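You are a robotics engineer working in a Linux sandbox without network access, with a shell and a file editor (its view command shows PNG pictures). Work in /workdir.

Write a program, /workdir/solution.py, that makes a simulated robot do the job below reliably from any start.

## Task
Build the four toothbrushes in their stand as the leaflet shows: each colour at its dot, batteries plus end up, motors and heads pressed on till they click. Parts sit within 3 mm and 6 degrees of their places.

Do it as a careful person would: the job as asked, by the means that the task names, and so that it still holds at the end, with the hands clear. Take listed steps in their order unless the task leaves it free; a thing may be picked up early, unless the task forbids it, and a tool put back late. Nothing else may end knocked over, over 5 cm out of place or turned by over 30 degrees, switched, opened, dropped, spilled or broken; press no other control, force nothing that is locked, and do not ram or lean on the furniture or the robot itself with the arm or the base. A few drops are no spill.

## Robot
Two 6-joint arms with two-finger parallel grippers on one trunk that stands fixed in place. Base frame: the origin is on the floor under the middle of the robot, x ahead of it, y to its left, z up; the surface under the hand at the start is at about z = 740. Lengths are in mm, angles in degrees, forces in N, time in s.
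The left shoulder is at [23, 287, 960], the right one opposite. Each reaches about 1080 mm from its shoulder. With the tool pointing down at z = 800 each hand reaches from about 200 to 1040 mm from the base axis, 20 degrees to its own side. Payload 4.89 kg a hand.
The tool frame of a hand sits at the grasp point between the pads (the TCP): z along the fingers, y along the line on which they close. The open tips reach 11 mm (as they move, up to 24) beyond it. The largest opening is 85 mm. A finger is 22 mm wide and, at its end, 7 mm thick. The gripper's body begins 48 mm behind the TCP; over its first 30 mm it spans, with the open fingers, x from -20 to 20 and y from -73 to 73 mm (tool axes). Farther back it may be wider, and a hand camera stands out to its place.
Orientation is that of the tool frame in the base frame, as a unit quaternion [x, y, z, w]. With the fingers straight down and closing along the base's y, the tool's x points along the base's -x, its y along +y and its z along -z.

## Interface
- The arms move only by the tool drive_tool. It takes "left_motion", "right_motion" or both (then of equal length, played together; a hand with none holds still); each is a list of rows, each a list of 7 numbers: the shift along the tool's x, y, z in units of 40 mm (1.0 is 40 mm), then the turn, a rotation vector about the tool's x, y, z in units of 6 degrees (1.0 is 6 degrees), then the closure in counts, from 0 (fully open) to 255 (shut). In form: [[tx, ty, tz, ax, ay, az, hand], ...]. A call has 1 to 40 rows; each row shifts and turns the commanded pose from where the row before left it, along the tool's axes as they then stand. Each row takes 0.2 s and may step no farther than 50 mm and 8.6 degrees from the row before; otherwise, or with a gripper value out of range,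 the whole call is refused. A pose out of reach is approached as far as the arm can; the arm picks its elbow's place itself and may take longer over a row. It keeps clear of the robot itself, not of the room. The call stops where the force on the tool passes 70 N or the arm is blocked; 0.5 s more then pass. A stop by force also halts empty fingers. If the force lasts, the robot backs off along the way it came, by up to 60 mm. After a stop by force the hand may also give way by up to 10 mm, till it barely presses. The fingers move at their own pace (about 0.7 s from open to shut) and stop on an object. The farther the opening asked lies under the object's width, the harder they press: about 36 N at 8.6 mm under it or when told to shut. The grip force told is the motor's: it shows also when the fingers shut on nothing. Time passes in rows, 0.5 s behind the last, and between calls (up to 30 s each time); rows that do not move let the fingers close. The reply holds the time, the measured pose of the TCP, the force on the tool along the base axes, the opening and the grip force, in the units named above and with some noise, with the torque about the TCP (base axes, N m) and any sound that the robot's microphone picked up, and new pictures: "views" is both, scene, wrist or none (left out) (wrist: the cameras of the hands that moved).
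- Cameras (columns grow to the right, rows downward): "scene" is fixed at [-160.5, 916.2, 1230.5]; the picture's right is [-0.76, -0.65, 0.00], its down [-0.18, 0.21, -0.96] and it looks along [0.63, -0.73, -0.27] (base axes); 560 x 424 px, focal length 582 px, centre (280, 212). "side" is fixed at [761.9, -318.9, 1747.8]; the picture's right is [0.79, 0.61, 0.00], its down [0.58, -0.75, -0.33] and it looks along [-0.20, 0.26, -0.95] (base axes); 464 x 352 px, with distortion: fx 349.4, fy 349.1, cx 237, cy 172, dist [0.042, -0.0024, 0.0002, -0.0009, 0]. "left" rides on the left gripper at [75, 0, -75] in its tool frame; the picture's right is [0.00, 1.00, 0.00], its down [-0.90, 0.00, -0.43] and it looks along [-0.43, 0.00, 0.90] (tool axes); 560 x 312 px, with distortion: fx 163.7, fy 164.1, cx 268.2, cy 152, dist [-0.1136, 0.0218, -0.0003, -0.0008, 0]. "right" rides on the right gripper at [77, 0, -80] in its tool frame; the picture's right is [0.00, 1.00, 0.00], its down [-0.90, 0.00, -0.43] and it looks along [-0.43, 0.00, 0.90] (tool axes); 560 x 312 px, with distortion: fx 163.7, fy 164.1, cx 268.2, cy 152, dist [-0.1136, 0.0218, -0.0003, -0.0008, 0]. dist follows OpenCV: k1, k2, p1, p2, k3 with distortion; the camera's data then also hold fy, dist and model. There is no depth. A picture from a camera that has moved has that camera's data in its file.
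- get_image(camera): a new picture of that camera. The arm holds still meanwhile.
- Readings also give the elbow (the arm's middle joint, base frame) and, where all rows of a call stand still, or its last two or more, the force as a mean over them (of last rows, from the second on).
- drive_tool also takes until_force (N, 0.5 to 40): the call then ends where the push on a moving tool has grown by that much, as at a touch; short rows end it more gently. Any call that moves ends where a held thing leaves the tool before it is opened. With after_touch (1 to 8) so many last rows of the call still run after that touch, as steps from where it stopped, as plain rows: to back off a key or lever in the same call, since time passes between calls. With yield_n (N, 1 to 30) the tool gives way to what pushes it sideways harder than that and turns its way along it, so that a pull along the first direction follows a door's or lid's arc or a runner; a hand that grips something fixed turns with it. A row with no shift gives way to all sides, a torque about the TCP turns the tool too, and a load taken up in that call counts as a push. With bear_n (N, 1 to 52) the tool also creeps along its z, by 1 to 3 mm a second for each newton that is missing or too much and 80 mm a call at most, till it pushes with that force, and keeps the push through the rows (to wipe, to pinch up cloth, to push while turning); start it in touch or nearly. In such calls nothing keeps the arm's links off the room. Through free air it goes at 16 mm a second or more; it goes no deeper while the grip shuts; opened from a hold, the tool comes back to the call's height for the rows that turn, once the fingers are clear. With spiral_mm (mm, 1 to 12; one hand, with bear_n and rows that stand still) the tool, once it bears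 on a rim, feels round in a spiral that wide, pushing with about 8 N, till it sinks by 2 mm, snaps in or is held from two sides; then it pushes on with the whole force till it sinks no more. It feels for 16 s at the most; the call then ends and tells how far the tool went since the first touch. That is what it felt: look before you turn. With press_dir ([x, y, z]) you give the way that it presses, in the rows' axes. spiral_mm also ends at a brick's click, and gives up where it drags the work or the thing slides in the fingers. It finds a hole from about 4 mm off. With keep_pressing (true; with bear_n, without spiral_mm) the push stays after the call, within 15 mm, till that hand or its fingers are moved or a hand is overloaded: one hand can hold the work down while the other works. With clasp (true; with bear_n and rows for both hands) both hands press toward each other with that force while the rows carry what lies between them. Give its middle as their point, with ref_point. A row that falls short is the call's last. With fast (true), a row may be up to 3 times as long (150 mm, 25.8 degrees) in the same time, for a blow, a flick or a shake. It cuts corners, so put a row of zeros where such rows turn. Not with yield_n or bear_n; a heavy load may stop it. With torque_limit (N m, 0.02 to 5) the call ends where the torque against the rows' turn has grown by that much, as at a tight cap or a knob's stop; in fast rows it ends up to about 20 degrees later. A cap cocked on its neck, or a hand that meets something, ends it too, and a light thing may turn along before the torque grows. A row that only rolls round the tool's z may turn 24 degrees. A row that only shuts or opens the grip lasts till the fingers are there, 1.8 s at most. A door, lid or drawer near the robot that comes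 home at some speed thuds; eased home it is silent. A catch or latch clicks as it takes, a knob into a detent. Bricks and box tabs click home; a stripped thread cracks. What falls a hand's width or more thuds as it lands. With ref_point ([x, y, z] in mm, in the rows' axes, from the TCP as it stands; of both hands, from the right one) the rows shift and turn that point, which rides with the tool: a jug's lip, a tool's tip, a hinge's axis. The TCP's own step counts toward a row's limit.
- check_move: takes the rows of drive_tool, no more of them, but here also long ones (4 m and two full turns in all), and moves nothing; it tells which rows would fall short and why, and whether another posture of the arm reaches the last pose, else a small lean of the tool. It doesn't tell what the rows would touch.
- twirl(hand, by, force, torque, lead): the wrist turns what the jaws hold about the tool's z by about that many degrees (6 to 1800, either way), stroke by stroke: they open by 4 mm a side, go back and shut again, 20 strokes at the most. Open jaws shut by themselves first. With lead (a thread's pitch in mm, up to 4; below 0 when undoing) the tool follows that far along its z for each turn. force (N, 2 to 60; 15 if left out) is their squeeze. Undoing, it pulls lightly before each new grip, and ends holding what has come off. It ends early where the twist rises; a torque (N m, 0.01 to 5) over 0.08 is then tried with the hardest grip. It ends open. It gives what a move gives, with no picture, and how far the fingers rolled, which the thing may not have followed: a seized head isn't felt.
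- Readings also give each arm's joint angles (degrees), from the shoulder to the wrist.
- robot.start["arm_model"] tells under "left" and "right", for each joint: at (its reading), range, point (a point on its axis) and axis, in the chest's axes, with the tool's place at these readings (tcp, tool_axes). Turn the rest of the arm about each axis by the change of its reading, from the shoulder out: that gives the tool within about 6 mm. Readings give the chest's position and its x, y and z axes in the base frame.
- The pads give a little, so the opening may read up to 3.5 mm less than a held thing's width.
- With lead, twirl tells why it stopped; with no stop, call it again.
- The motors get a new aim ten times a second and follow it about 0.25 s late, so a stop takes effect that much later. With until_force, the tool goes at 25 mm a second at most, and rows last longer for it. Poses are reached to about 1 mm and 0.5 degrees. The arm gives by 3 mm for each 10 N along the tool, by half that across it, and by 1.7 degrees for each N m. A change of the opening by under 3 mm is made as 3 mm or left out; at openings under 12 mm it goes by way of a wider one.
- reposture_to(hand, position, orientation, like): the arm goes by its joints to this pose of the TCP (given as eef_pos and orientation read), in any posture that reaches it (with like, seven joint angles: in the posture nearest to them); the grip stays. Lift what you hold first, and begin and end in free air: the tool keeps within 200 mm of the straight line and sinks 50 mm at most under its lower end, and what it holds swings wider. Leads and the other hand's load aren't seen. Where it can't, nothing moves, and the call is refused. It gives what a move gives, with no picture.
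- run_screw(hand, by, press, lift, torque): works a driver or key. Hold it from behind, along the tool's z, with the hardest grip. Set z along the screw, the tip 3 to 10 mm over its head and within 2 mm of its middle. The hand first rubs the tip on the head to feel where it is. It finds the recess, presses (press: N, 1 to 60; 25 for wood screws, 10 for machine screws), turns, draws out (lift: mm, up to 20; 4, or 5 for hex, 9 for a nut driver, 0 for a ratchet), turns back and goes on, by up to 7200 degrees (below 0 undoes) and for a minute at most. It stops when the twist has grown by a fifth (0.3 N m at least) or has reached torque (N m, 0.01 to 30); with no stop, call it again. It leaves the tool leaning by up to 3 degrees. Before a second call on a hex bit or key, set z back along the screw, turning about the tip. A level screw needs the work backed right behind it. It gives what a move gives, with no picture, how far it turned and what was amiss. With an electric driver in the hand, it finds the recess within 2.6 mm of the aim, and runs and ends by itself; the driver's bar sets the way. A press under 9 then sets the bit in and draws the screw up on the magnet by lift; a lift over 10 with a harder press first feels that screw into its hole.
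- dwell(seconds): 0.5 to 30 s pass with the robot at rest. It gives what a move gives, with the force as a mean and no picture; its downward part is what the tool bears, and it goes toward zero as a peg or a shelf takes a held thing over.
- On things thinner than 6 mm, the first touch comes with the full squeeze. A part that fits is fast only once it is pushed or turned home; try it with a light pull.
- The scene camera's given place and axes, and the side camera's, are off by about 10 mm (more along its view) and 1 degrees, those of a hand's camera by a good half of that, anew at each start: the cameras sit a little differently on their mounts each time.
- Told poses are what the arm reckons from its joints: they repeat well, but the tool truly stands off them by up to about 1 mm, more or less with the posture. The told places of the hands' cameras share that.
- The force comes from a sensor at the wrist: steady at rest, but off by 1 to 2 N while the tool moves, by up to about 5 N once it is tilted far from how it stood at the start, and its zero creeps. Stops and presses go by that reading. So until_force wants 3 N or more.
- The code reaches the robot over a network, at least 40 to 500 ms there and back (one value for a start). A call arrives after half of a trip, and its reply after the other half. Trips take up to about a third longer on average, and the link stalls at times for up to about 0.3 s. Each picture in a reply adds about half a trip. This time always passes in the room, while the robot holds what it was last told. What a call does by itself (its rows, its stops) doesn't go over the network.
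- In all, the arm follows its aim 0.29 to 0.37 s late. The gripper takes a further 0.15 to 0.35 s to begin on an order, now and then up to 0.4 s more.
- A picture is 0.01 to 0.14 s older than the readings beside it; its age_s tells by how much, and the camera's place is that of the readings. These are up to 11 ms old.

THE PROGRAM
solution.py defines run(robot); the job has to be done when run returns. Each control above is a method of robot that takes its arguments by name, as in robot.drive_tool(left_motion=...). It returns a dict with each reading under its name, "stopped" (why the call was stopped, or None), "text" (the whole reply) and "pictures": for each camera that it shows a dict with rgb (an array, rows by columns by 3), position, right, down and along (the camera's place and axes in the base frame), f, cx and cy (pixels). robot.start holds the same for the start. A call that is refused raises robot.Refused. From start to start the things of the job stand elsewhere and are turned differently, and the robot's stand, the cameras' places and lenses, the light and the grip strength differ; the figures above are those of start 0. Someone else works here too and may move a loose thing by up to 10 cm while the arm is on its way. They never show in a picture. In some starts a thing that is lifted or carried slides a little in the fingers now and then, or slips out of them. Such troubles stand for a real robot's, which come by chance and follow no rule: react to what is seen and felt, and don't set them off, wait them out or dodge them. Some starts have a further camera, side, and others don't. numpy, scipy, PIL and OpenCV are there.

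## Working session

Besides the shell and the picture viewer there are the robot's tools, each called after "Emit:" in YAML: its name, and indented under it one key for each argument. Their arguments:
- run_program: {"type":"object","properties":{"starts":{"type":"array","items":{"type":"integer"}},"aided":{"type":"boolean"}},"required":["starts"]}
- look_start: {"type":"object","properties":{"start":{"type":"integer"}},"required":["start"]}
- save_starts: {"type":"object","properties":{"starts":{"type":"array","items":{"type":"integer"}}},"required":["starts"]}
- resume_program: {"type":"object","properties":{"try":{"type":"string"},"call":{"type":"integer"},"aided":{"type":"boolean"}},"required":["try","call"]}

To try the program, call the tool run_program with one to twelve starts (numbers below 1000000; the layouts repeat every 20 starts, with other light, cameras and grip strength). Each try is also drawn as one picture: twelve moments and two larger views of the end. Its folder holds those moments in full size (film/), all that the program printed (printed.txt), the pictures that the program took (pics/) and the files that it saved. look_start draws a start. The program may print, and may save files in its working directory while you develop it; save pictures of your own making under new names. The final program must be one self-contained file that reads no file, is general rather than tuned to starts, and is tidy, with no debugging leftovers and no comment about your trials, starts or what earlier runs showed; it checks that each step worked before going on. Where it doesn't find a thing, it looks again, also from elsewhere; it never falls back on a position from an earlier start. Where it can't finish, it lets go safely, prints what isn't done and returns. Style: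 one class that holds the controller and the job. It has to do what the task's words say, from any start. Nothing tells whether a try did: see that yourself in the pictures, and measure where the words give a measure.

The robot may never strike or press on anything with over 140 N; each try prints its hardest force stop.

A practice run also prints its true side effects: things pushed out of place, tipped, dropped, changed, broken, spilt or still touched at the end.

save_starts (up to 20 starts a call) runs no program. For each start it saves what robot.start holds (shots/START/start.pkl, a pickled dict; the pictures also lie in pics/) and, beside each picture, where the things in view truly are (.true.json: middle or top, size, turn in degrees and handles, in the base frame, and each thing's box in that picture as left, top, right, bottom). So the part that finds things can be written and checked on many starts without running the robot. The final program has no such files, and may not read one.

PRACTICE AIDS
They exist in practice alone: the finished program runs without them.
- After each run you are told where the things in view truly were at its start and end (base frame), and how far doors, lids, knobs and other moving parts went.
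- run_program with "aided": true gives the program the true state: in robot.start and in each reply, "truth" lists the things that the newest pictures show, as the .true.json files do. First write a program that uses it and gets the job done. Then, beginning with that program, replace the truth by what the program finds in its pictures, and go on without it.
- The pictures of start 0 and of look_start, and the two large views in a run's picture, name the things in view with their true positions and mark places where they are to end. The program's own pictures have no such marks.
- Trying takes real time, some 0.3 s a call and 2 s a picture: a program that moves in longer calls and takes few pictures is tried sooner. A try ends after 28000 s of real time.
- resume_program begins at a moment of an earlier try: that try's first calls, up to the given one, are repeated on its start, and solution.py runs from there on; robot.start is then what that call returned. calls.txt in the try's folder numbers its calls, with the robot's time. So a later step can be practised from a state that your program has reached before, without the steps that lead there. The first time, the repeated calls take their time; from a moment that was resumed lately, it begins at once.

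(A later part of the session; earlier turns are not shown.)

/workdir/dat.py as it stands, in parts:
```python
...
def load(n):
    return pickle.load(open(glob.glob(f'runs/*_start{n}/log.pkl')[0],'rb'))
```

```bash
cd /workdir && cat src/d_find.py
```

```text
# ---------------------------------------------------------------- finding things

def pixel_rays(view):
    rows, columns = view.rgb.shape[:2]
    pixels = np.stack(np.meshgrid(np.arange(columns), np.arange(rows)), -1).reshape(-1, 1, 2).astype(np.float32)
    lens = np.array([[view.focal[0], 0, view.centre[0]], [0, view.focal[1], view.centre[1]], [0, 0, 1]])
    flat = cv2.undistortPointsIter(pixels, lens, view.dist, None, None, (cv2.TERM_CRITERIA_COUNT, 25, 0))
    return unit(np.dstack([flat.reshape(rows, columns, 2), np.ones((rows, columns))])).astype(np.float32)


def gripper_mask(view, place, axes, opening):
    """The pixels that the hand's own fingers cover."""
    points = gripper_points(round(opening), 3.0)
    points = points[(np.abs(points[:, 0]) < 22) & (points[:, 2] > -78)]
    pixels = project(view, place + points @ axes.T)
    mask = np.zeros(view.rgb.shape[:2], np.uint8)
    for column, row in np.round(pixels[in_frame(view, pixels, -8)]).astype(int):
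        cv2.circle(mask, (column, row), 6, 1, -1)
    return cv2.morphologyEx(mask, cv2.MORPH_CLOSE, np.ones((19, 19))).astype(bool)


def board_colour(views):
    patch = plane_grid(np.arange(-185, -60, 5), np.arange(-130, 140, 5), 0).reshape(-1, 3)
    pixels = [project(view, patch) for view in views]
    return np.median(np.vstack([sample(view.rgb, at)[in_frame(view, at) & (at[:, 1] < view.centre[1])]
                                for view, at in zip(views, pixels)]), 0)


def read_view(view, rays, covered, grey, leaflet):
    """Add to a view how far each pixel sees, and how much it speaks for (+) or against (-) each shade."""
    ways = rays @ view.R.T.astype(np.float32)
    eye = view.p.astype(np.float32)
    inverse = 1 / np.where(np.abs(ways) < 1e-6, 1e-6, ways)
    depth = np.full(ways.shape[:2], 2000, np.float32)
    for x0, x1, y0, y1, top in FIXTURES:
        a, b = (np.float32([x0, y0, -40]) - eye) * inverse, (np.float32([x1, y1, top]) - eye) * inverse
        low, high = np.minimum(a, b), np.maximum(a, b)
        near = np.maximum(np.maximum(low[..., 0], low[..., 1]), low[..., 2])
        hit = (near > 0) & (near < np.minimum(np.minimum(high[..., 0], high[..., 1]), high[..., 2])) & (near < depth)
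        depth[hit] = near[hit]
    hits = eye + ways * depth[..., None]
    busy = ~within(TABLE, hits, -3) | within(TRAY, hits, 12)
    if leaflet is not None:
        foot, axes = leaflet_frame(leaflet)
        reach = (foot - eye) @ axes[:, 0] / np.maximum(ways @ axes[:, 0], 1e-6)
        sheet = (reach > 0) & (reach < depth) & (leaflet_gap(leaflet, eye + ways * reach[..., None]) < 1)
        depth[sheet] = reach[sheet]
        busy |= sheet
    dots = within((DOTS[0, 0], DOTS[0, 0], DOTS[-1, 1], DOTS[0, 1]), hits, 10) & (hits[..., 2] > STAND[4] - 1)
    holes_and_walls = np.abs(hits[..., 2] - ground(hits + ways * 0.2)) > 0.6
    holes_and_walls = cv2.dilate(holes_and_walls.astype(np.uint8), np.ones((5, 5))).astype(bool)

    logs = np.log((cv2.GaussianBlur(view.rgb.astype(np.float32), (0, 0), 0.6) + 4) / np.float32(grey + 4))
    red, green, blue = np.moveaxis(logs, 2, 0)
    a, b, level = 0.866 * (red - green), (red + green) / 2 - blue, np.maximum(np.maximum(red, green), blue)
    dark, neutral = ramp(level, -0.3, -0.9), ramp(np.hypot(a, b), 0.42, 0.22)
    on_stand = within(STAND, hits, 2)
    black = ramp(level + 0.5 * on_stand, -0.4, -0.85) * neutral
    black = cv2.morphologyEx(black.astype(np.float32), cv2.MORPH_CLOSE, np.ones((3, 3)))
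    white = (0.5 * ramp(level, -0.7, -0.25) + 0.5 * ramp(level, -0.1, 0.45)) * neutral
    a, b = a * (1 + 0.8 * dark), b * (1 + 0.8 * dark)
    colours = np.stack([ramp(a - 0.4 * b, 0.14, 0.32) * ramp(a, 0.15, 0.3),
                        ramp(b - 2.4 * a, 0.15, 0.36) * ramp(b, 0.33, 0.52) * ramp(a + 0.1 * b, -0.15, -0.03),
                        ramp(-a, 0.1, 0.22) * ramp(b - 0.7 * a, 0.08, 0.22) * ramp(-a - 0.3 * b, -0.05, 0.1),
                        ramp(-0.5 * a - 0.87 * b, 0.2, 0.38) * ramp(np.abs(a - 0.58 * b), 0.3, 0.18)], -1)
    colours *= ramp(level, -2.0, -1.5)[..., None]
    shades = np.dstack([colours - (1 - colours) * (1 - 0.7 * dark * neutral)[..., None], 2 * black - 1, 2 * white - 1])
    for channels, doubtful in ((slice(0, 4), busy | dots), (slice(4, 5), busy | holes_and_walls)):
        shades[doubtful, channels] = np.minimum(shades[doubtful, channels], 0.3)
    view.shades = np.round(100 * shades).astype(np.int8)
    view.level = np.round(50 * (red + green + blue) / 3).clip(-127, 127).astype(np.int8)
    view.depth = np.where(covered, 0, depth).astype(np.int16)


def look_up(view, points):
    """The pixels of points, as indices, and the points' distances; far away where they are out of the picture."""
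    pixels = project(view, points)
    inside = in_frame(view, pixels, 1)
    cells = np.where(inside[..., None], pixels + 0.5, 0).astype(np.intp)
    offset = points - view.p.astype(points.dtype)
    return (cells[..., 1], cells[..., 0]), np.where(inside, np.sqrt(np.einsum('...i,...i', offset, offset)), 9999)


def behind(views, parts):
    """Copies of views in which these parts hide what lies behind them."""
    out = []
    for view in views:
        depth = view.depth.copy()
        for part in parts:
            points = skin(part)
            pixels = project(view, points)
            if in_frame(view, pixels).any():
                cover, hull = np.zeros(depth.shape, np.uint8), cv2.convexHull(np.round(pixels).astype(np.int32))
                cv2.polylines(cv2.fillConvexPoly(cover, hull, 1), [hull], True, 1, 4)
                np.minimum(depth, int(np.linalg.norm(points - view.p, axis=1).min()) - 6, depth, where=cover > 0)
        out.append(Record(**{**vars(view), 'depth': depth}))
    return out


def visible(view, points):
    index, distance = look_up(view, points)
    return distance < view.depth[index] + 4


def evolve(score, start, mutate, rng, rounds, keep=10, brood=16):
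    """Improve candidates (rows) by keeping the best and varying them less and less."""
    marks = score(start)
    for scale in np.geomspace(1, 0.12, rounds):
        best = np.argsort(-marks)[:keep]
        young = mutate(np.repeat(start[best], brood, 0), scale * rng.uniform(0.3, 1.3, (len(best) * brood, 1)))
        start, marks = np.vstack([start[best], young]), np.r_[marks[best], score(young)]
    return start[marks.argmax()], marks.max()


def find_leaflet(views, rng):
    """The leaflet's pose by its dark prints, and how well they match (up to 1)."""
    canvas = np.zeros((120, LEAFLET_WIDTH), np.uint8)
    for outline in LEAFLET_PRINTS:
        cv2.fillPoly(canvas, [np.int32(np.array(outline) + [LEAFLET_WIDTH / 2, 0])], 1)
    up, across = np.mgrid[6:110:6, 6:LEAFLET_WIDTH - 100:6].reshape(2, -1)
    dark = canvas[up, across].astype(bool)
    weight = np.where(dark, -1 / dark.sum(), 1 / (~dark).sum())
    sheet = np.stack([0 * up, across - LEAFLET_WIDTH / 2, up], 1)

    def score(poses):
        points = np.float32([foot + sheet @ axes.T for foot, axes in map(leaflet_frame, poses)])
        total, count = 0, 1e-3
        for view in views:
            index, distance = look_up(view, points)
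            seen = (distance < 420) & (view.depth[index] > 0)
            total, count = total + seen * np.clip(view.level[index] / 25 + 0.8, -1, 1), count + seen
        return (total / (count + 0.3)) @ weight / 2

    start = rng.uniform([150, -150, -20], [300, 150, 20], (700, 3))
    return evolve(score, start, lambda poses, scale: poses + scale * rng.normal(0, [8, 10, 3], poses.shape), rng, 8)


def match(kind, colour, bases, axes, view):
    """How well a view bears out these poses of a part (about 1 at best), and how much of its paint is in sight."""
    shape = SHAPES[kind]
    arc = np.radians([-56, -33, -11, 11, 33, 56])
    keep = np.isin(shape.surface, ('paint', 'white'))
    s, r, endwise, outward, width = (x[keep, None] for x in (shape.s, shape.r, shape.endwise, shape.outward, shape.width))
    arc = arc * np.where(outward > 0.5, 1, 2.68)
    local = np.stack([s + 0 * arc, r * np.sin(arc), r * np.cos(arc)], -1).reshape(-1, 3).astype(np.float32)
    normals = np.stack([endwise + 0 * arc, outward * np.sin(arc), outward * np.cos(arc)], -1).reshape(-1, 3)
    painted = np.repeat(shape.surface[keep] == 'paint', arc.shape[1])
    area = np.ravel(r * width * np.gradient(arc, axis=1) * 2)
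    area = area / (0.8 * area[painted].sum())

    offset = view.p - bases
    front = unit(offset - np.sum(offset * axes, 1, keepdims=True) * axes)
    frames = np.stack([axes, np.cross(axes, front), front], 1).astype(np.float32)
    index, distance = look_up(view, bases[:, None].astype(np.float32) + local @ frames)
    eye = np.einsum('nij,nj->ni', frames, offset)
    shown = np.maximum(eye @ normals.T - np.sum(normals * local, 1), 0) / distance * area
    shown *= distance < view.depth[index] + 4
    verdict = view.shades[index + (np.where(painted, SHADES.index(colour), SHADES.index('white')),)] / 100
    score = (shown * verdict) @ np.where(painted, 1, 0.12)

    edged = np.isin(shape.surface, ('white', 'metal')) & (shape.outward > 0.5)
    if edged.any():
        s, r = shape.s[edged], shape.r[edged]
        gap = np.maximum(1.5, 1.4 * np.linalg.norm(offset, axis=1).mean() / view.focal[0])
        across = np.array([r + gap, np.maximum(r - gap, 0), -r - gap, np.minimum(gap - r, 0)])
        local = np.stack([s + 0 * across, across, 0 * across], -1).reshape(-1, 3).astype(np.float32)
        index, distance = look_up(view, bases[:, None].astype(np.float32) + local @ frames)
        seen = (distance < view.depth[index] + 6).reshape(len(bases), 2, 2, -1).all(2)
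        level = view.level[index].reshape(len(bases), 2, 2, -1).astype(np.float32)
        edge = (ramp(np.abs(level[:, :, 0] - level[:, :, 1]), 0, 9) - 0.3) * seen
        score += (0.9 if kind == 'motor' else 0.4) * edge.mean((1, 2)) * eye[:, 2] / np.linalg.norm(eye, axis=1)
    return score, shown @ painted


def likeness(part, views):
    """How well views bear out a part where it is (about 1 at best); None where they don't see that place."""
    marks = np.array([match(part.kind, part.colour, part.base[None], part.axis[None], view) for view in views])
    score, shown = marks.sum((0, 2))
    return score / shown if shown > 0.12 else None


def spots(colour, views, area, leaflet):
    """Places in an area where views show this shade just over the ground, the best first."""
    step = 3
    grid = plane_grid(np.arange(area[0], area[1], step), np.arange(area[2], area[3], step), 0)
    grid[..., 2] = ground(grid) + 9
    total, count = 0, 0
    for view in views:
        index, distance = look_up(view, grid)
        weight = (distance < view.depth[index] + 4) * (200 / np.maximum(distance, 150)) ** 3
        shade = cv2.dilate(view.shades[..., SHADES.index(colour)].clip(0).astype(np.uint8), np.ones((3, 3)))
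        total, count = total + weight * shade[index] / 100, count + weight
    heat = cv2.GaussianBlur(np.float32(total / (count + 0.25)), (0, 0), 1.3)
    peaks = (heat == ndimage.maximum_filter(heat, 9)) & (heat > 0.12)
    peaks &= within(TABLE, grid) & ~within(TRAY, grid) & (leaflet_gap(leaflet, grid) > 0)
    return grid[peaks][np.argsort(-heat[peaks])].astype(float)


def best_pose(kind, colour, spot, views, rng, guess=None):
    """The pose of a part near a spot that fits the views best, and its likeness."""
    shape = SHAPES[kind]
    around = spot + np.array([[0, 0, 3], [10, 0, 8], [-10, 0, 8], [0, 10, 8], [0, -10, 8], [0, 0, 20]])
    worth = np.array([visible(view, around).mean() * 170 / max(np.linalg.norm(view.p - spot), 140) for view in views])
    chosen = [k for k in np.argsort(-worth)[:7] if worth[k] > 0.15]
    if not chosen:
        return None, -1

    def score(poses):
        axes = poses[:, 3:]
        bases = poses[:, :3] - shape.middle * axes
        marks = sum(worth[k] * match(kind, colour, bases, axes, views[k])[0] for k in chosen) / worth[chosen].sum()
        return marks - 0.02 * np.maximum(np.abs(height_over_ground(kind, bases, axes)) - 1.5, 0)

    def mutate(poses, scale):
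        axes = unit(poses[:, 3:] + scale * rng.normal(0, 0.14, (len(poses), 3)))
        upright = (np.abs(axes[:, 2]) > 0.95) & (rng.random(len(poses)) < 0.6)
        axes[upright] = np.sign(axes[upright, 2:]) * UP
        slide = scale * rng.normal(0, shape.middle / 5, (len(poses), 1)) * axes
        return np.c_[poses[:, :3] + slide + scale * rng.normal(0, 2.2, (len(poses), 3)), axes]

    results = []
    for count, lean, spread, scatter in ((400, 90, 9, 3.5), (130, 0, 0, 7), (30, 180, 0, 3.5)):
        lean = np.radians(lean + spread * rng.standard_t(3, (count, 1)))
        axes = np.sin(lean) * heading(rng.uniform(0, 360, count)) + np.cos(lean) * UP
        centres = spot + rng.normal(0, scatter, (count, 3)) + rng.uniform(-0.6, 0.6, (count, 1)) * shape.middle * axes
        centres[:, 2] -= height_over_ground(kind, centres - shape.middle * axes, axes)
        results.append(evolve(score, np.c_[centres, axes], mutate, rng, 4, keep=8 if spread else 3, brood=12))
    pose = max(results, key=lambda result: result[1])[0]
    ends = [pose, pose * [1, 1, 1, -1, -1, -1]] + ([np.r_[along(guess, shape.middle), guess.axis]] if guess else [])
    results = [evolve(score, end[None], mutate, rng, 7, keep=5, brood=14) for end in ends]
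    pose, mark = max(results, key=lambda result: result[1])
    return make_part(kind, colour, pose[:3] - shape.middle * pose[3:], pose[3:]), mark


def outline(part, view):
    """Points on the edges that a view sees of a part, with the edges' directions."""
    shape = SHAPES[part.kind]
    offset = view.p - part.base
    height = offset @ part.axis
    front = unit(offset - height * part.axis)
    side = np.cross(part.axis, front)
    points, ways = [], []
    keep = (shape.outward > 0.5) & (shape.surface != 'tuft')
    slope = np.repeat(-shape.endwise[keep] / shape.outward[keep], 2)
    shift = np.ravel(shape.width[keep, None] * [-0.25, 0.25])
    s, r = np.repeat(shape.s[keep], 2) + shift, np.repeat(shape.r[keep], 2) + shift * slope
    cos = (r + slope * (height - s)) / max(offset @ front, 1e-3)
    s, r, slope, cos = (x[np.abs(cos) < 0.9, None] for x in (s, r, slope, cos))
    for sign in (-1, 1):
        spoke = cos * front + sign * np.sqrt(1 - cos ** 2) * side
        points.append(part.base + s * part.axis + r * spoke)
        ways.append(part.axis + slope * spoke)
    for s, r in RIMS[part.kind]:
        spoke = spokes(part.axis, np.linspace(0, 360, int(2.5 * r) + 4, endpoint=False))
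        points.append(along(part, s) + r * spoke)
        ways.append(np.cross(part.axis, spoke))
    points, ways = np.vstack(points), np.vstack(ways)
    sight = points[:, None] + unit(view.p - points)[:, None] * np.array([1.5, 3, 6, 10, 15, 21, 28, 36, 46, 58])[:, None]
    free = (depth_inside(part, sight).max(1) < 0.15) & visible(view, points)
    return points[free], ways[free]


def edge_offsets(view, points, ways, span):
    """How far the picture's edges lie from points (in pixels), their weights, and pixels per mm of shift."""
    pixels = project(view, points)
    tangent = project(view, points + 0.1 * ways) - pixels
    normal = unit(tangent[:, ::-1] * [1, -1])
    steps = np.arange(-span - 1, span + 1.01, 0.5)
    strip = pixels[:, None, None] + normal[:, None, None] * steps[:, None] \
        + unit(tangent)[:, None, None] * np.array([-0.8, 0, 0.8])[:, None, None]
    profile = ndimage.gaussian_filter1d(sample(view.rgb.astype(np.float32), strip).mean(1), 1.0, axis=1)
    slope = np.linalg.norm(profile[:, 2:] - profile[:, :-2], axis=2)
    peak = (slope[:, 1:-1] > slope[:, :-2]) & (slope[:, 1:-1] >= slope[:, 2:])
    appeal = peak * np.sqrt(slope[:, 1:-1]) * np.exp(-0.7 * (steps[2:-2] / span) ** 2)
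    k, row = appeal.argmax(1), np.arange(len(points))
    before, top, after = slope[row, k], slope[row, k + 1], slope[row, k + 2]
    offsets = steps[k + 2] + 0.25 * (after - before) / np.maximum(2 * top - before - after, 1e-6)
    gains = np.stack([np.sum((project(view, points + 0.1 * e) - pixels) * normal, 1) for e in np.eye(3)], 1) / 0.1
    return offsets, ramp(top, 2, 12) * (appeal.max(1) > 0), gains


def fit_edges(part, views, shift=(9, 9, 9), lean=(20, 20, 20), frame=np.eye(3), spans=(3, 2.5, 2, 1.5, 1.5)):
    """Move a part onto its edges in the views. shift and lean tell how unsure its pose is, along frame's axes.

    Returns the part and the share of its edges that were met.
    """
    pivot, total, met = middle(part), np.zeros(6), 0.0
    stiffness = np.diag(0.6 / np.r_[shift, np.radians(lean)])
    fitted = part
    for span in spans:
        rows = []
        for view in views:
            points, ways = outline(fitted, view)
            if len(points):
                offsets, weights, gains = edge_offsets(view, points, ways, span)
                rows.append(np.c_[gains @ frame, np.cross(points - middle(fitted), gains) @ frame, offsets, weights])
        if not rows:
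            return part, 0.0
        rows, step = np.vstack(rows), np.zeros(6)
        for tolerance in (span / 2, span / 3, span / 4):
            weight = np.sqrt(rows[:, 7] / (1 + ((rows[:, 6] - rows[:, :6] @ step) / tolerance) ** 2) / 4)
            step = np.linalg.lstsq(np.vstack([rows[:, :6] * weight[:, None], stiffness]),
                                   np.r_[rows[:, 6] * weight, -stiffness @ total], rcond=None)[0]
        total += step
        met = np.mean((np.abs(rows[:, 6] - rows[:, :6] @ step) < 0.8) & (rows[:, 7] > 0))
        R = Rotation.from_rotvec(frame @ total[3:]).as_matrix()
        fitted = moved(part, pivot + frame @ total[:3] - R @ pivot, R)
    return fitted, met


def refine(part, views):
    """A resting part, fitted to its edges. One that is about upright on the ground is taken to stand on it."""
    part = fit_edges(part, views)[0]
    upright = abs(part.axis[2]) > np.cos(np.radians(7))
    if upright:
        axis = np.sign(part.axis[2]) * UP
        part = make_part(part.kind, part.colour, middle(part) - SHAPES[part.kind].length / 2 * axis, axis, part.facing)
    for _ in range(2):
        gap = height_over_ground(part.kind, part.base[None], part.axis[None])[0]
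        resting = abs(gap) < (12 if upright and part.kind == 'head' else 4 if upright else 2.5)
        part.base[2] -= gap * resting
        part = fit_edges(part, views, (9, 9, 0.03 if resting else 9), (1e-3 if upright else 1,) * 3, spans=(2, 1.5))[0]
    return part


def find_part(kind, colour, views, area, leaflet, rng):
    """The best match for a part in an area, or None; views have to hide the parts that are known."""
    results = [best_pose(kind, colour, spot, views, rng) for spot in spots(colour, views, area, leaflet)[:5]]
    for part, _ in sorted(results, key=lambda result: -result[1]):
        if part:
            near = sorted(views, key=lambda view: np.linalg.norm(view.p - middle(part)))[:7]
            part = refine(part, near)
            if is_there(part, near):
                return part
    return None


def is_there(part, views):
    mark = likeness(part, views)
    least = -0.25 if part.kind == 'battery' and tilt(part) > 45 else 0.1
    return mark is not None and mark > least and fit_edges(part, views, spans=(1.5,))[1] > 0.58


def turned_over(part):
    return make_part(part.kind, part.colour, along(part, SHAPES[part.kind].length), -part.axis)


def bore_contrast(part, views):
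    """How sharply a bore shows in a barrel's top end; None where the views don't face that end."""
    end, ring = along(part, SHAPES['barrel'].length), spokes(part.axis, np.arange(0, 360, 20))
    steps = []
    for view in views:
        if unit(view.p - end) @ part.axis > 0.5:
            outer, inner = end + (BORE + 1.9) * ring, end + (BORE - 2.2) * ring
            seen = visible(view, outer) & visible(view, inner)
            level = sample(view.level.astype(np.float32), project(view, np.stack([outer, inner])))
            steps += list(np.abs(level[0] - level[1])[seen] / 50)
    return np.percentile(steps, 70) if len(steps) > 8 else None


def button_way(part, views):
    """The way that a motor's button points, or None where it isn't seen."""
    angles = np.arange(0, 360, 3)
    ways = spokes(part.axis, angles)
    patch = along(part, BUTTON_HEIGHT + np.arange(-4, 4.1))[:, None] + 12.2 * ways
    total, count = 0, 0
    for view in views:
        weight = visible(view, patch) * ramp(np.sum(unit(view.p - patch) * ways, -1), 0.15, 0.5)
        shade = sample(view.shades[..., SHADES.index(part.colour)].astype(np.float32), project(view, patch))
        total, count = total + weight * ramp(shade, -50, 100), count + weight
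    strength = (total / (count + 0.05)).mean(0)
    smooth = ndimage.uniform_filter1d(strength, 13, mode='wrap')
    if smooth.max() < 0.3:
        return None
    offsets = wrap(angles - angles[smooth.argmax()])
    return spokes(part.axis, angles[smooth.argmax()] + np.average(offsets, weights=strength * (np.abs(offsets) < 33)))


def bristle_way(part, views):
    """The way that a head's bristles point: the side on which the pictures are busy beyond its disc."""
    angles = np.arange(0, 360, 5)
    ways = spokes(part.axis, angles)
    tuft = along(part, TUFT_HEIGHT + np.array([-3, 0, 3]))[:, None, None] + np.array([7, 9])[:, None, None] * ways
    total = 0
    for view in views:
        level = view.level.astype(np.float32)
        busy = np.hypot(cv2.Sobel(level, -1, 1, 0), cv2.Sobel(level, -1, 0, 1))
        total = total + np.minimum(sample(busy, project(view, tuft)), 40).mean((0, 1))
    return unit(total @ ways)
```

```bash
cd /workdir && cat base.py exp8.py t_cal.py offl.py dat.py ed.py
```

```text
import numpy as np, pickle, time
from scipy.spatial.transform import Rotation as Rot
DOWN=np.diag([-1.,1.,-1.])
def rz(d): return Rot.from_euler('z',d,degrees=True).as_matrix()
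def ry(d): return Rot.from_euler('y',d,degrees=True).as_matrix()
def rx(d): return Rot.from_euler('x',d,degrees=True).as_matrix()
def ori(yaw=0,pitch=0,roll=0): return rz(yaw)@DOWN@ry(pitch)@rx(roll)
class B:
    def __init__(s,robot):
        s.r=robot; s.last=dict(robot.start); s.grip={'left':0,'right':0}; s.log=[]; s.cmd={h:s.pose(h) for h in ('left','right')}
    def upd(s,rep):
        s.last.update(rep); return rep
    def pose(s,h):
        return np.array(s.last[h+'_eef_pos'],float),Rot.from_quat(s.last[h+'_orientation']).as_matrix()
    def rows(s,h,p,R,step=45,ang=8,grip=None,p0=None,R0=None):
        if p0 is None: p0,R0=s.cmd[h]
        p=np.array(p,float); R=R0 if R is None else R
        rv=Rot.from_matrix(R0.T@R).as_rotvec()
        n=max(1,int(np.ceil(max(np.linalg.norm(p-p0)/step,np.degrees(np.linalg.norm(rv))/ang))))
        out=[];Rc=R0
        g=s.grip[h] if grip is None else grip
        for i in range(n):
            out.append([*(Rc.T@(p-p0)/n/40),*(np.degrees(rv)/n/6),g]); Rc=Rc@Rot.from_rotvec(rv/n).as_matrix()
        return [[float(v) for v in r] for r in out]
    def go(s,h,p,R=None,grip=None,step=45,ang=8,still=0,resync=True,**kw):
        if grip is not None: s.grip[h]=grip
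        rows=s.rows(h,p,R,step,ang)+[[0,0,0,0,0,0,s.grip[h]]]*still
        p0,R0=s.cmd[h]; s.cmd[h]=(np.array(p,float),R0 if R is None else R)
        while rows:
            rep=s.upd(s.r.drive_tool(**{h+'_motion':rows[:40]},**kw)); rows=rows[40:]
            if rep['stopped']:
                d=s.cmd[h][0]-p0; d/=max(1e-9,np.linalg.norm(d)); s.cmd[h]=(p0+d*((s.pose(h)[0]-p0)@d),s.cmd[h][1]); break
        if not kw and not rep['stopped'] and np.linalg.norm(s.pose(h)[0]-s.cmd[h][0])>1.6 and resync:
            print('resync',(s.pose(h)[0]-s.cmd[h][0]).round(1)); t=s.cmd[h]; s.cmd[h]=s.pose(h); return s.go(h,*t,still=still,resync=False)
        return rep
    def hand(s,h,g,**kw):
        s.grip[h]=g
        return s.upd(s.r.drive_tool(**{h+'_motion':[[0,0,0,0,0,0,g]]},**kw))
    def shot(s,cam,tag=''):
        rep=s.r.get_image(camera=cam); s.upd({k:v for k,v in rep.items() if k!='pictures'})
        s.log.append(dict(cam=cam,tag=tag,pic=rep['pictures'][cam],state={k:v for k,v in s.last.items() if k not in('pictures','text')}))
        return rep
    def save(s,name='log.pkl'): pickle.dump(s.log,open(name,'wb'))
    def brief(s,h,tag=''):
        L=s.last; p,R=s.pose(h); c,Rc=s.cmd[h]
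        print(tag,'t',L['clock'],'pos',L[h+'_eef_pos'],'err',(p-c).round(1),np.degrees(Rot.from_matrix(R@Rc.T).as_rotvec()).round(1),'F',L[h+'_wrist_force'],'w',L[h+'_grip_width'],L[h+'_grasp_force'],(L.get('stopped') or '')[:60])
    def extra(s,rep):
        print('   >>',{k:v for k,v in rep.items() if not k.startswith(('left_','right_','chest','text','pictures','truth','clock','left joints','right joints'))})
    def aimcam(s,h,C,R,d,lift=0.26):
        look=R@np.array([-np.sin(lift),0,np.cos(lift)]); return np.array(C,float)-look*d-R@np.array([75,0,-75])
def run(robot):
    b=B(robot); t=time.time()
    T={}
    def note(rep):
        for x in rep.get('truth',[]): T[(x['name'],tuple(np.round(np.array(x['centre'])/15)))]=x
    note(robot.start)
    hs=[x['centre'] for x in T.values() if x['name']=='brush head']
    O=np.array([hs[0][0]+110.3,max(x[1] for x in hs)+164.5,752])
    things=list(T.values())
    def go(h,p,R):
        rows=b.rows(h,p,R,90,16); b.cmd[h]=(np.array(p,float),R)
        rep=b.upd(robot.drive_tool(**{h+'_motion':rows+[[0]*7]*2},fast=True))
        if rep['stopped'] or np.linalg.norm(b.pose(h)[0]-p)>3: b.brief(h,'short'); b.cmd[h]=b.pose(h)
    def shot(h,tag):
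        rep=b.shot(h,tag); b.log[-1]['truth']=rep.get('truth')
    park={'left':[430,430,1010],'right':[430,-430,1010]}
    go('left',[560,190,1020],ori()); go('right',[560,-190,1020],ori())
    shot('left','lookout'); shot('right','lookout')
    for h,o,s in (('left','right',1),('right','left',-1)):
        go(o,park[o],ori())
        D=O+[-32,0,33]
        for yaw,pitch,roll,d in [(0,0,0,175),(0,20,0,190),(0,-30,0,165),(-85*s,0,0,175),(0,0,-25*s,175),(85*s,0,0,175)]:
            R=ori(yaw,pitch,roll); p=b.aimcam(h,D,R,d); p[2]=max(p[2],O[2]+125); go(h,p,R); shot(h,'cal')
        for x,y,yaw in [(-60,130,80),(-40,300,80),(60,400,0),(90,220,0),(90,40,0),(-140,60,0),(-140,230,0),(-140,400,0)]:
            R=ori(yaw*s); c=O+[x-30*(yaw==0),y*s-30*s*(yaw!=0),225]; go(h,c-R@[75,0,-75],R); shot(h,'survey')
        mine=[x for x in things if (('barrel' in x['name'] or 'battery' in x['name'])==(h=='left'))]
        mine.sort(key=lambda x:x['centre'][1])
        for i,x in enumerate(mine):
            for yaw in ([0,70*s] if i%2 else [70*s,0]):
                go(h,[*x['centre'][:2],O[2]+118],ori(yaw)); shot(h,('close',x['name'],x['centre']))
        go(h,[560,250*s,1000],ori())
    pickle.dump(dict(log=b.log,things=things,O=O,start={k:v for k,v in robot.start.items() if k!='pictures'}),open('log.pkl','wb')); print('real',time.time()-t)
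import time
exec(open('src/a_geom.py').read()+open('src/b_cam.py').read())
from dat import *
out={}
for n in range(100,120):
    D=load(n); out[n]={}; t0=time.time(); s=f'{n} '
    for h in HANDS:
        L=[l for l in D['log'] if l['cam']==h]; S=[]; miss=''; c=None
        for l in L:
            if l['tag'] not in ('lookout','cal'): continue
            v=make_view(l['pic']); d=find_dots(v)
            if d is None: miss+='x'; continue
            if c is None: c=np.r_[np.zeros(6),d.mean(0)-DOTS.mean(0),0]
            px=[dot_centre(v,q) for q in d]; miss+=str(sum(p is not None for p in px))
            if l['tag']=='cal': S+=[(v,k,p) for k,p in enumerate(px) if p is not None]
        c,r=adjust(S,c); c1=c.copy()
        S=[]
        for l in L:
            v=make_view(l['pic']); place_view(v,c)
            for k,q in enumerate(DOTS):
                if np.linalg.norm(q-v.p)<260 and (v.p[2]-q[2])/np.linalg.norm(q-v.p)>0.55:
                    p=dot_centre(v,q)
                    if p is not None and np.linalg.norm(p-project(v,q))<2: S.append((v,k,p))
        c,r2=adjust(S,c); out[n][h]=c
        s+=f'| {miss} {r:.2f} {len(S)} {r2:.2f} O{np.round(c[6:9]-D["O"],1)} y{c[9]:.2f} d{np.round(c1[6:9]-c[6:9],1)} m{c[:3].round()}'
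    print(s,round(time.time()-t0,1))
pickle.dump(out,open('cals.pkl','wb'))
import time,glob,sys
exec(''.join(open(f).read() for f in sorted(glob.glob('src/[a-d]_*.py'))))
from dat import *
from sheet import sheet
cals=pickle.load(open('cals.pkl','rb'))
def tool(state,h,c):
    B=turn(UP,-c[9]); return B@(np.array(state[h+'_eef_pos'])-c[6:9]),B@Rotation.from_quat(state[h+'_orientation']).as_matrix()
def prep(n,rng,tags=None):
    D=load(n); V=[]; info={}
    for l in D['log']:
        v=make_view(l['pic']); place_view(v,cals[n][l['cam']]); v.tag=l['tag']; v.hand=l['cam']; v.tool=tool(l['state'],v.hand,cals[n][v.hand]); V.append(v)
    for h in HANDS:
        vs=[v for v in V if v.hand==h]; info[h]=(pixel_rays(vs[0]),gripper_mask(vs[1],*vs[1].tool,85.3),board_colour([v for v in vs if v.tag=='cal']))
    lv=[v for v in V if v.tag=='survey' and v.p[0]>40 and abs(v.p[1])<300]
    for v in lv: read_view(v,*info[v.hand],None)
    leaf,m=find_leaflet(lv,rng)
    for v in V: read_view(v,*info[v.hand],leaf)
    return D,V,leaf,m
def draw(v,parts,size=100,centre=None,scale=2):
    im=cv2.resize(v.rgb[...,::-1],None,fx=scale,fy=scale,interpolation=cv2.INTER_CUBIC)
    for p in parts:
        P,_=outline(p,v)
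        for u in project(v,P): cv2.circle(im,tuple(np.round((u+.5)*scale-.5).astype(int).tolist()),0,(255,0,255),-1)
        u=project(v,along(p,SHAPES[p.kind].length)); cv2.circle(im,tuple(np.round((u+.5)*scale-.5).astype(int).tolist()),2,(0,255,255),-1)
    if centre is None: return im
    u=(project(v,np.array(centre,float))+.5)*scale
    return cv2.getRectSubPix(im,(size*scale,size*scale),(float(round(u[0]))-.5,float(round(u[1]))-.5))
import pickle,glob,numpy as np
def load(n):
    return pickle.load(open(glob.glob(f'runs/*_start{n}/log.pkl')[0],'rb'))
class F:
    def __init__(s,p): s.p='/workdir/'+p; s.s=open(s.p).read()
    def rep(s,a,b,n=1):
        assert s.s.count(a)==n,(s.s.count(a),a); s.s=s.s.replace(a,b); s.save(); return s
    def span(s,a,b,new):
        assert s.s.count(a)==1,(s.s.count(a),a); i=s.s.index(a); j=s.s.index(b,i); s.s=s.s[:i]+new+s.s[j:]; s.save(); return s
    def save(s): open(s.p,'w').write(s.s)
```

```bash
cd /workdir && cat t_find.py && ls runs && cat exp6.py exp7.py | head -200 && python3 -c "
import pickle
s=pickle.load(open('shots/0/start.pkl','rb'))
print(s.keys()); print(s['arm_model'])
"
```

```text
from offl import *
AREA=(-260,260,-560,560)
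res={}
for n in map(int,sys.argv[1:]):
    rng=np.random.default_rng(0); t0=time.time()
    D,V,leaf,m=prep(n,rng); t1=time.time()
    S=[v for v in V if v.tag=='survey']; parts=[]; W=S; s=''
    for kind in ('barrel','head','motor','battery'):
        for colour in (COLOURS if kind!='battery' else ['black']*4):
            p=find_part(kind,colour,W,AREA,leaf,rng); mark=0
            if p is None: s+=f' {kind}{colour} NONE'; continue
            near=sorted(W,key=lambda v:np.linalg.norm(v.p-middle(p)))[:6]
            if kind=='barrel' and p.axis[2]<-.7: p=make_part(kind,colour,along(p,75),-p.axis)
            T=[t for t in D['things'] if kind in t['name']]; e=[np.linalg.norm(np.array(t['centre'])-D['O']-middle(p)) for t in T]; t=T[np.argmin(e)]
            dt=tilt(p)-t['tilt']; p.mark=mark; p.truth=t
            bad=min(e)>4 or abs(dt)>10; p.like=likeness(p,near) or -9; p.met=fit_edges(p,near,spans=(1.5,))[1]; p.bad=bad
            if bad: s+=f' {kind[:3]}{colour[0]} {mark:.2f}/{p.like:.2f}/{p.met:.2f} !!{min(e):.0f},{dt:.0f} at {middle(p).round()}'
            parts.append(p); W=behind(W,[p])
    if s: print(n,s,flush=True)
    pickle.dump((leaf,parts),open(f'v/parts{n}.pkl','wb'))
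002_start0
003_start0
004_start0
005_start0
006_start0
007_start0
008_start0
009_start100
009_start101
009_start102
009_start103
010_start104
010_start105
010_start106
010_start107
010_start108
010_start109
010_start110
010_start111
011_start112
011_start113
011_start114
011_start115
011_start116
011_start117
011_start118
011_start119
012_start0
def run(robot):
    b=B(robot); t=time.time()
    h='right'; H=np.array([669.3,39.7])
    b.go(h,[561.3,-155,900],ori(0),grip=150)
    b.go(h,[561.3,-155,816],still=1); b.brief(h,'pre'); b.shot(h,'pre'); b.hand(h,255); b.brief(h,'grip'); b.shot(h,'grip')
    b.go(h,[561.3,-155,830],step=3,still=1); b.brief(h,'lift');
    b.go(h,[561.3,-155,900],still=1); b.brief(h,'lift'); b.shot(h,'held')
    b.go(h,[561.3,-155,990]); b.go(h,[*H,990]); b.go(h,[*H,970],still=1); b.brief(h,'over'); b.shot(h,'over'); b.shot('scene')
    r=b.go(h,[*H,935],until_force=4,step=2); b.brief(h,'touch'); b.shot(h,'touch'); b.shot('scene')
    if b.pose(h)[0][2]<955:
      for n in (8,14,20,28):
        r=b.upd(robot.drive_tool(**{h+'_motion':[[0,0,0,0,0,0,b.grip[h]]]*4},bear_n=n)); b.brief(h,f'bear {n}'); b.extra(r)
        if r.get('heard'): break
      b.shot(h,'pressed'); b.cmd[h]=b.pose(h)
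      b.hand(h,120); b.brief(h,'open'); b.go(h,[*H,1020],still=1); b.shot(h,'done'); b.shot('scene')
    b.save(); print('real',time.time()-t)
def run(robot):
    b=B(robot); t=time.time()
    h='right'; H=np.array([669.3,39.7]); b.grip[h]=255
    for n in (5,8,14,20,28,36):
        r=b.upd(robot.drive_tool(**{h+'_motion':[[0,0,0,0,0,0,b.grip[h]]]*5},bear_n=n)); b.brief(h,f'bear {n}'); b.extra(r)
        if r.get('heard'): break
    b.shot(h,'pressed'); b.cmd[h]=b.pose(h)
    b.hand(h,120); b.brief(h,'open'); b.go(h,[*H,1020],still=1); b.shot(h,'done'); b.shot('scene')
    b.save(); print('real',time.time()-t)
dict_keys(['stopped', 'text', 'clock', 'left_eef_pos', 'left_orientation', 'left_wrist_force', 'left_moment', 'left_grip_width', 'left_grasp_force', 'left_joint angles', 'left_elbow', 'right_eef_pos', 'right_orientation', 'right_wrist_force', 'right_moment', 'right_grip_width', 'right_grasp_force', 'right_joint angles', 'right_elbow', 'chest position', 'chest axes', 'pictures', 'arm_model'])
{'left': {'at': [15.38, 9.24, 0.01, 101.28, 110.54, 90.02, 15.39], 'range': [[-170.0, 170.0], [-95.0, 112.0], [0.0, 0.0], [2.0, 164.0], [-66.0, 273.0], [-170.0, 170.0], [-175.0, 175.0]], 'point': [[60.0, 420.0, 0.0], [23.4, 286.9, 0.0], [23.4, 286.9, 0.0], [124.0, 395.1, 419.5], [477.9, 297.7, 282.0], [444.2, 175.3, 282.0], [540.7, 148.8, 182.1]], 'axis': [[0.0, 0.0, -1.0], [0.2653, 0.9642, 0.0], [0.0, 0.0, 0.0], [0.2653, 0.9642, 0.0], [-0.2653, -0.9642, 0.0], [0.9642, -0.2653, 0.0002], [-0.0003, -0.0003, 1.0]], 'slides': [False, False, False, False, False, False, False], 'tcp': [540.7, 148.9, 40.0], 'tool_axes': [[-1.0, -0.0001, -0.0003], [-0.0001, 1.0, 0.0003], [0.0003, 0.0003, -1.0]]}, 'right': {'at': [1.35, -8.01, 0.0, 103.12, 95.11, 89.98, 1.34], 'range': [[-170.0, 170.0],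 [-95.0, 112.0], [0.0, 0.0], [2.0, 164.0], [-66.0, 273.0], [-170.0, 170.0], [-175.0, 175.0]], 'point': [[60.0, -420.0, 0.0], [56.8, -282.0, 0.0], [56.8, -282.0, 0.0], [0.6, -414.4, 420.9], [391.0, -405.2, 386.0], [388.0, -278.3, 386.0], [488.0, -275.9, 286.0]], 'axis': [[0.0, 0.0, 1.0], [-0.0235, 0.9997, 0.0], [0.0, 0.0, 0.0], [-0.0235, 0.9997, 0.0], [0.0235, -0.9997, 0.0], [-0.9997, -0.0235, 0.0], [0.0, 0.0003, -1.0]], 'slides': [False, False, False, False, False, False, False], 'tcp': [488.0, -275.8, 143.9], 'tool_axes': [[-1.0, -0.0001, 0.0], [-0.0001, 1.0, 0.0003], [0.0, 0.0003, -1.0]]}}
```

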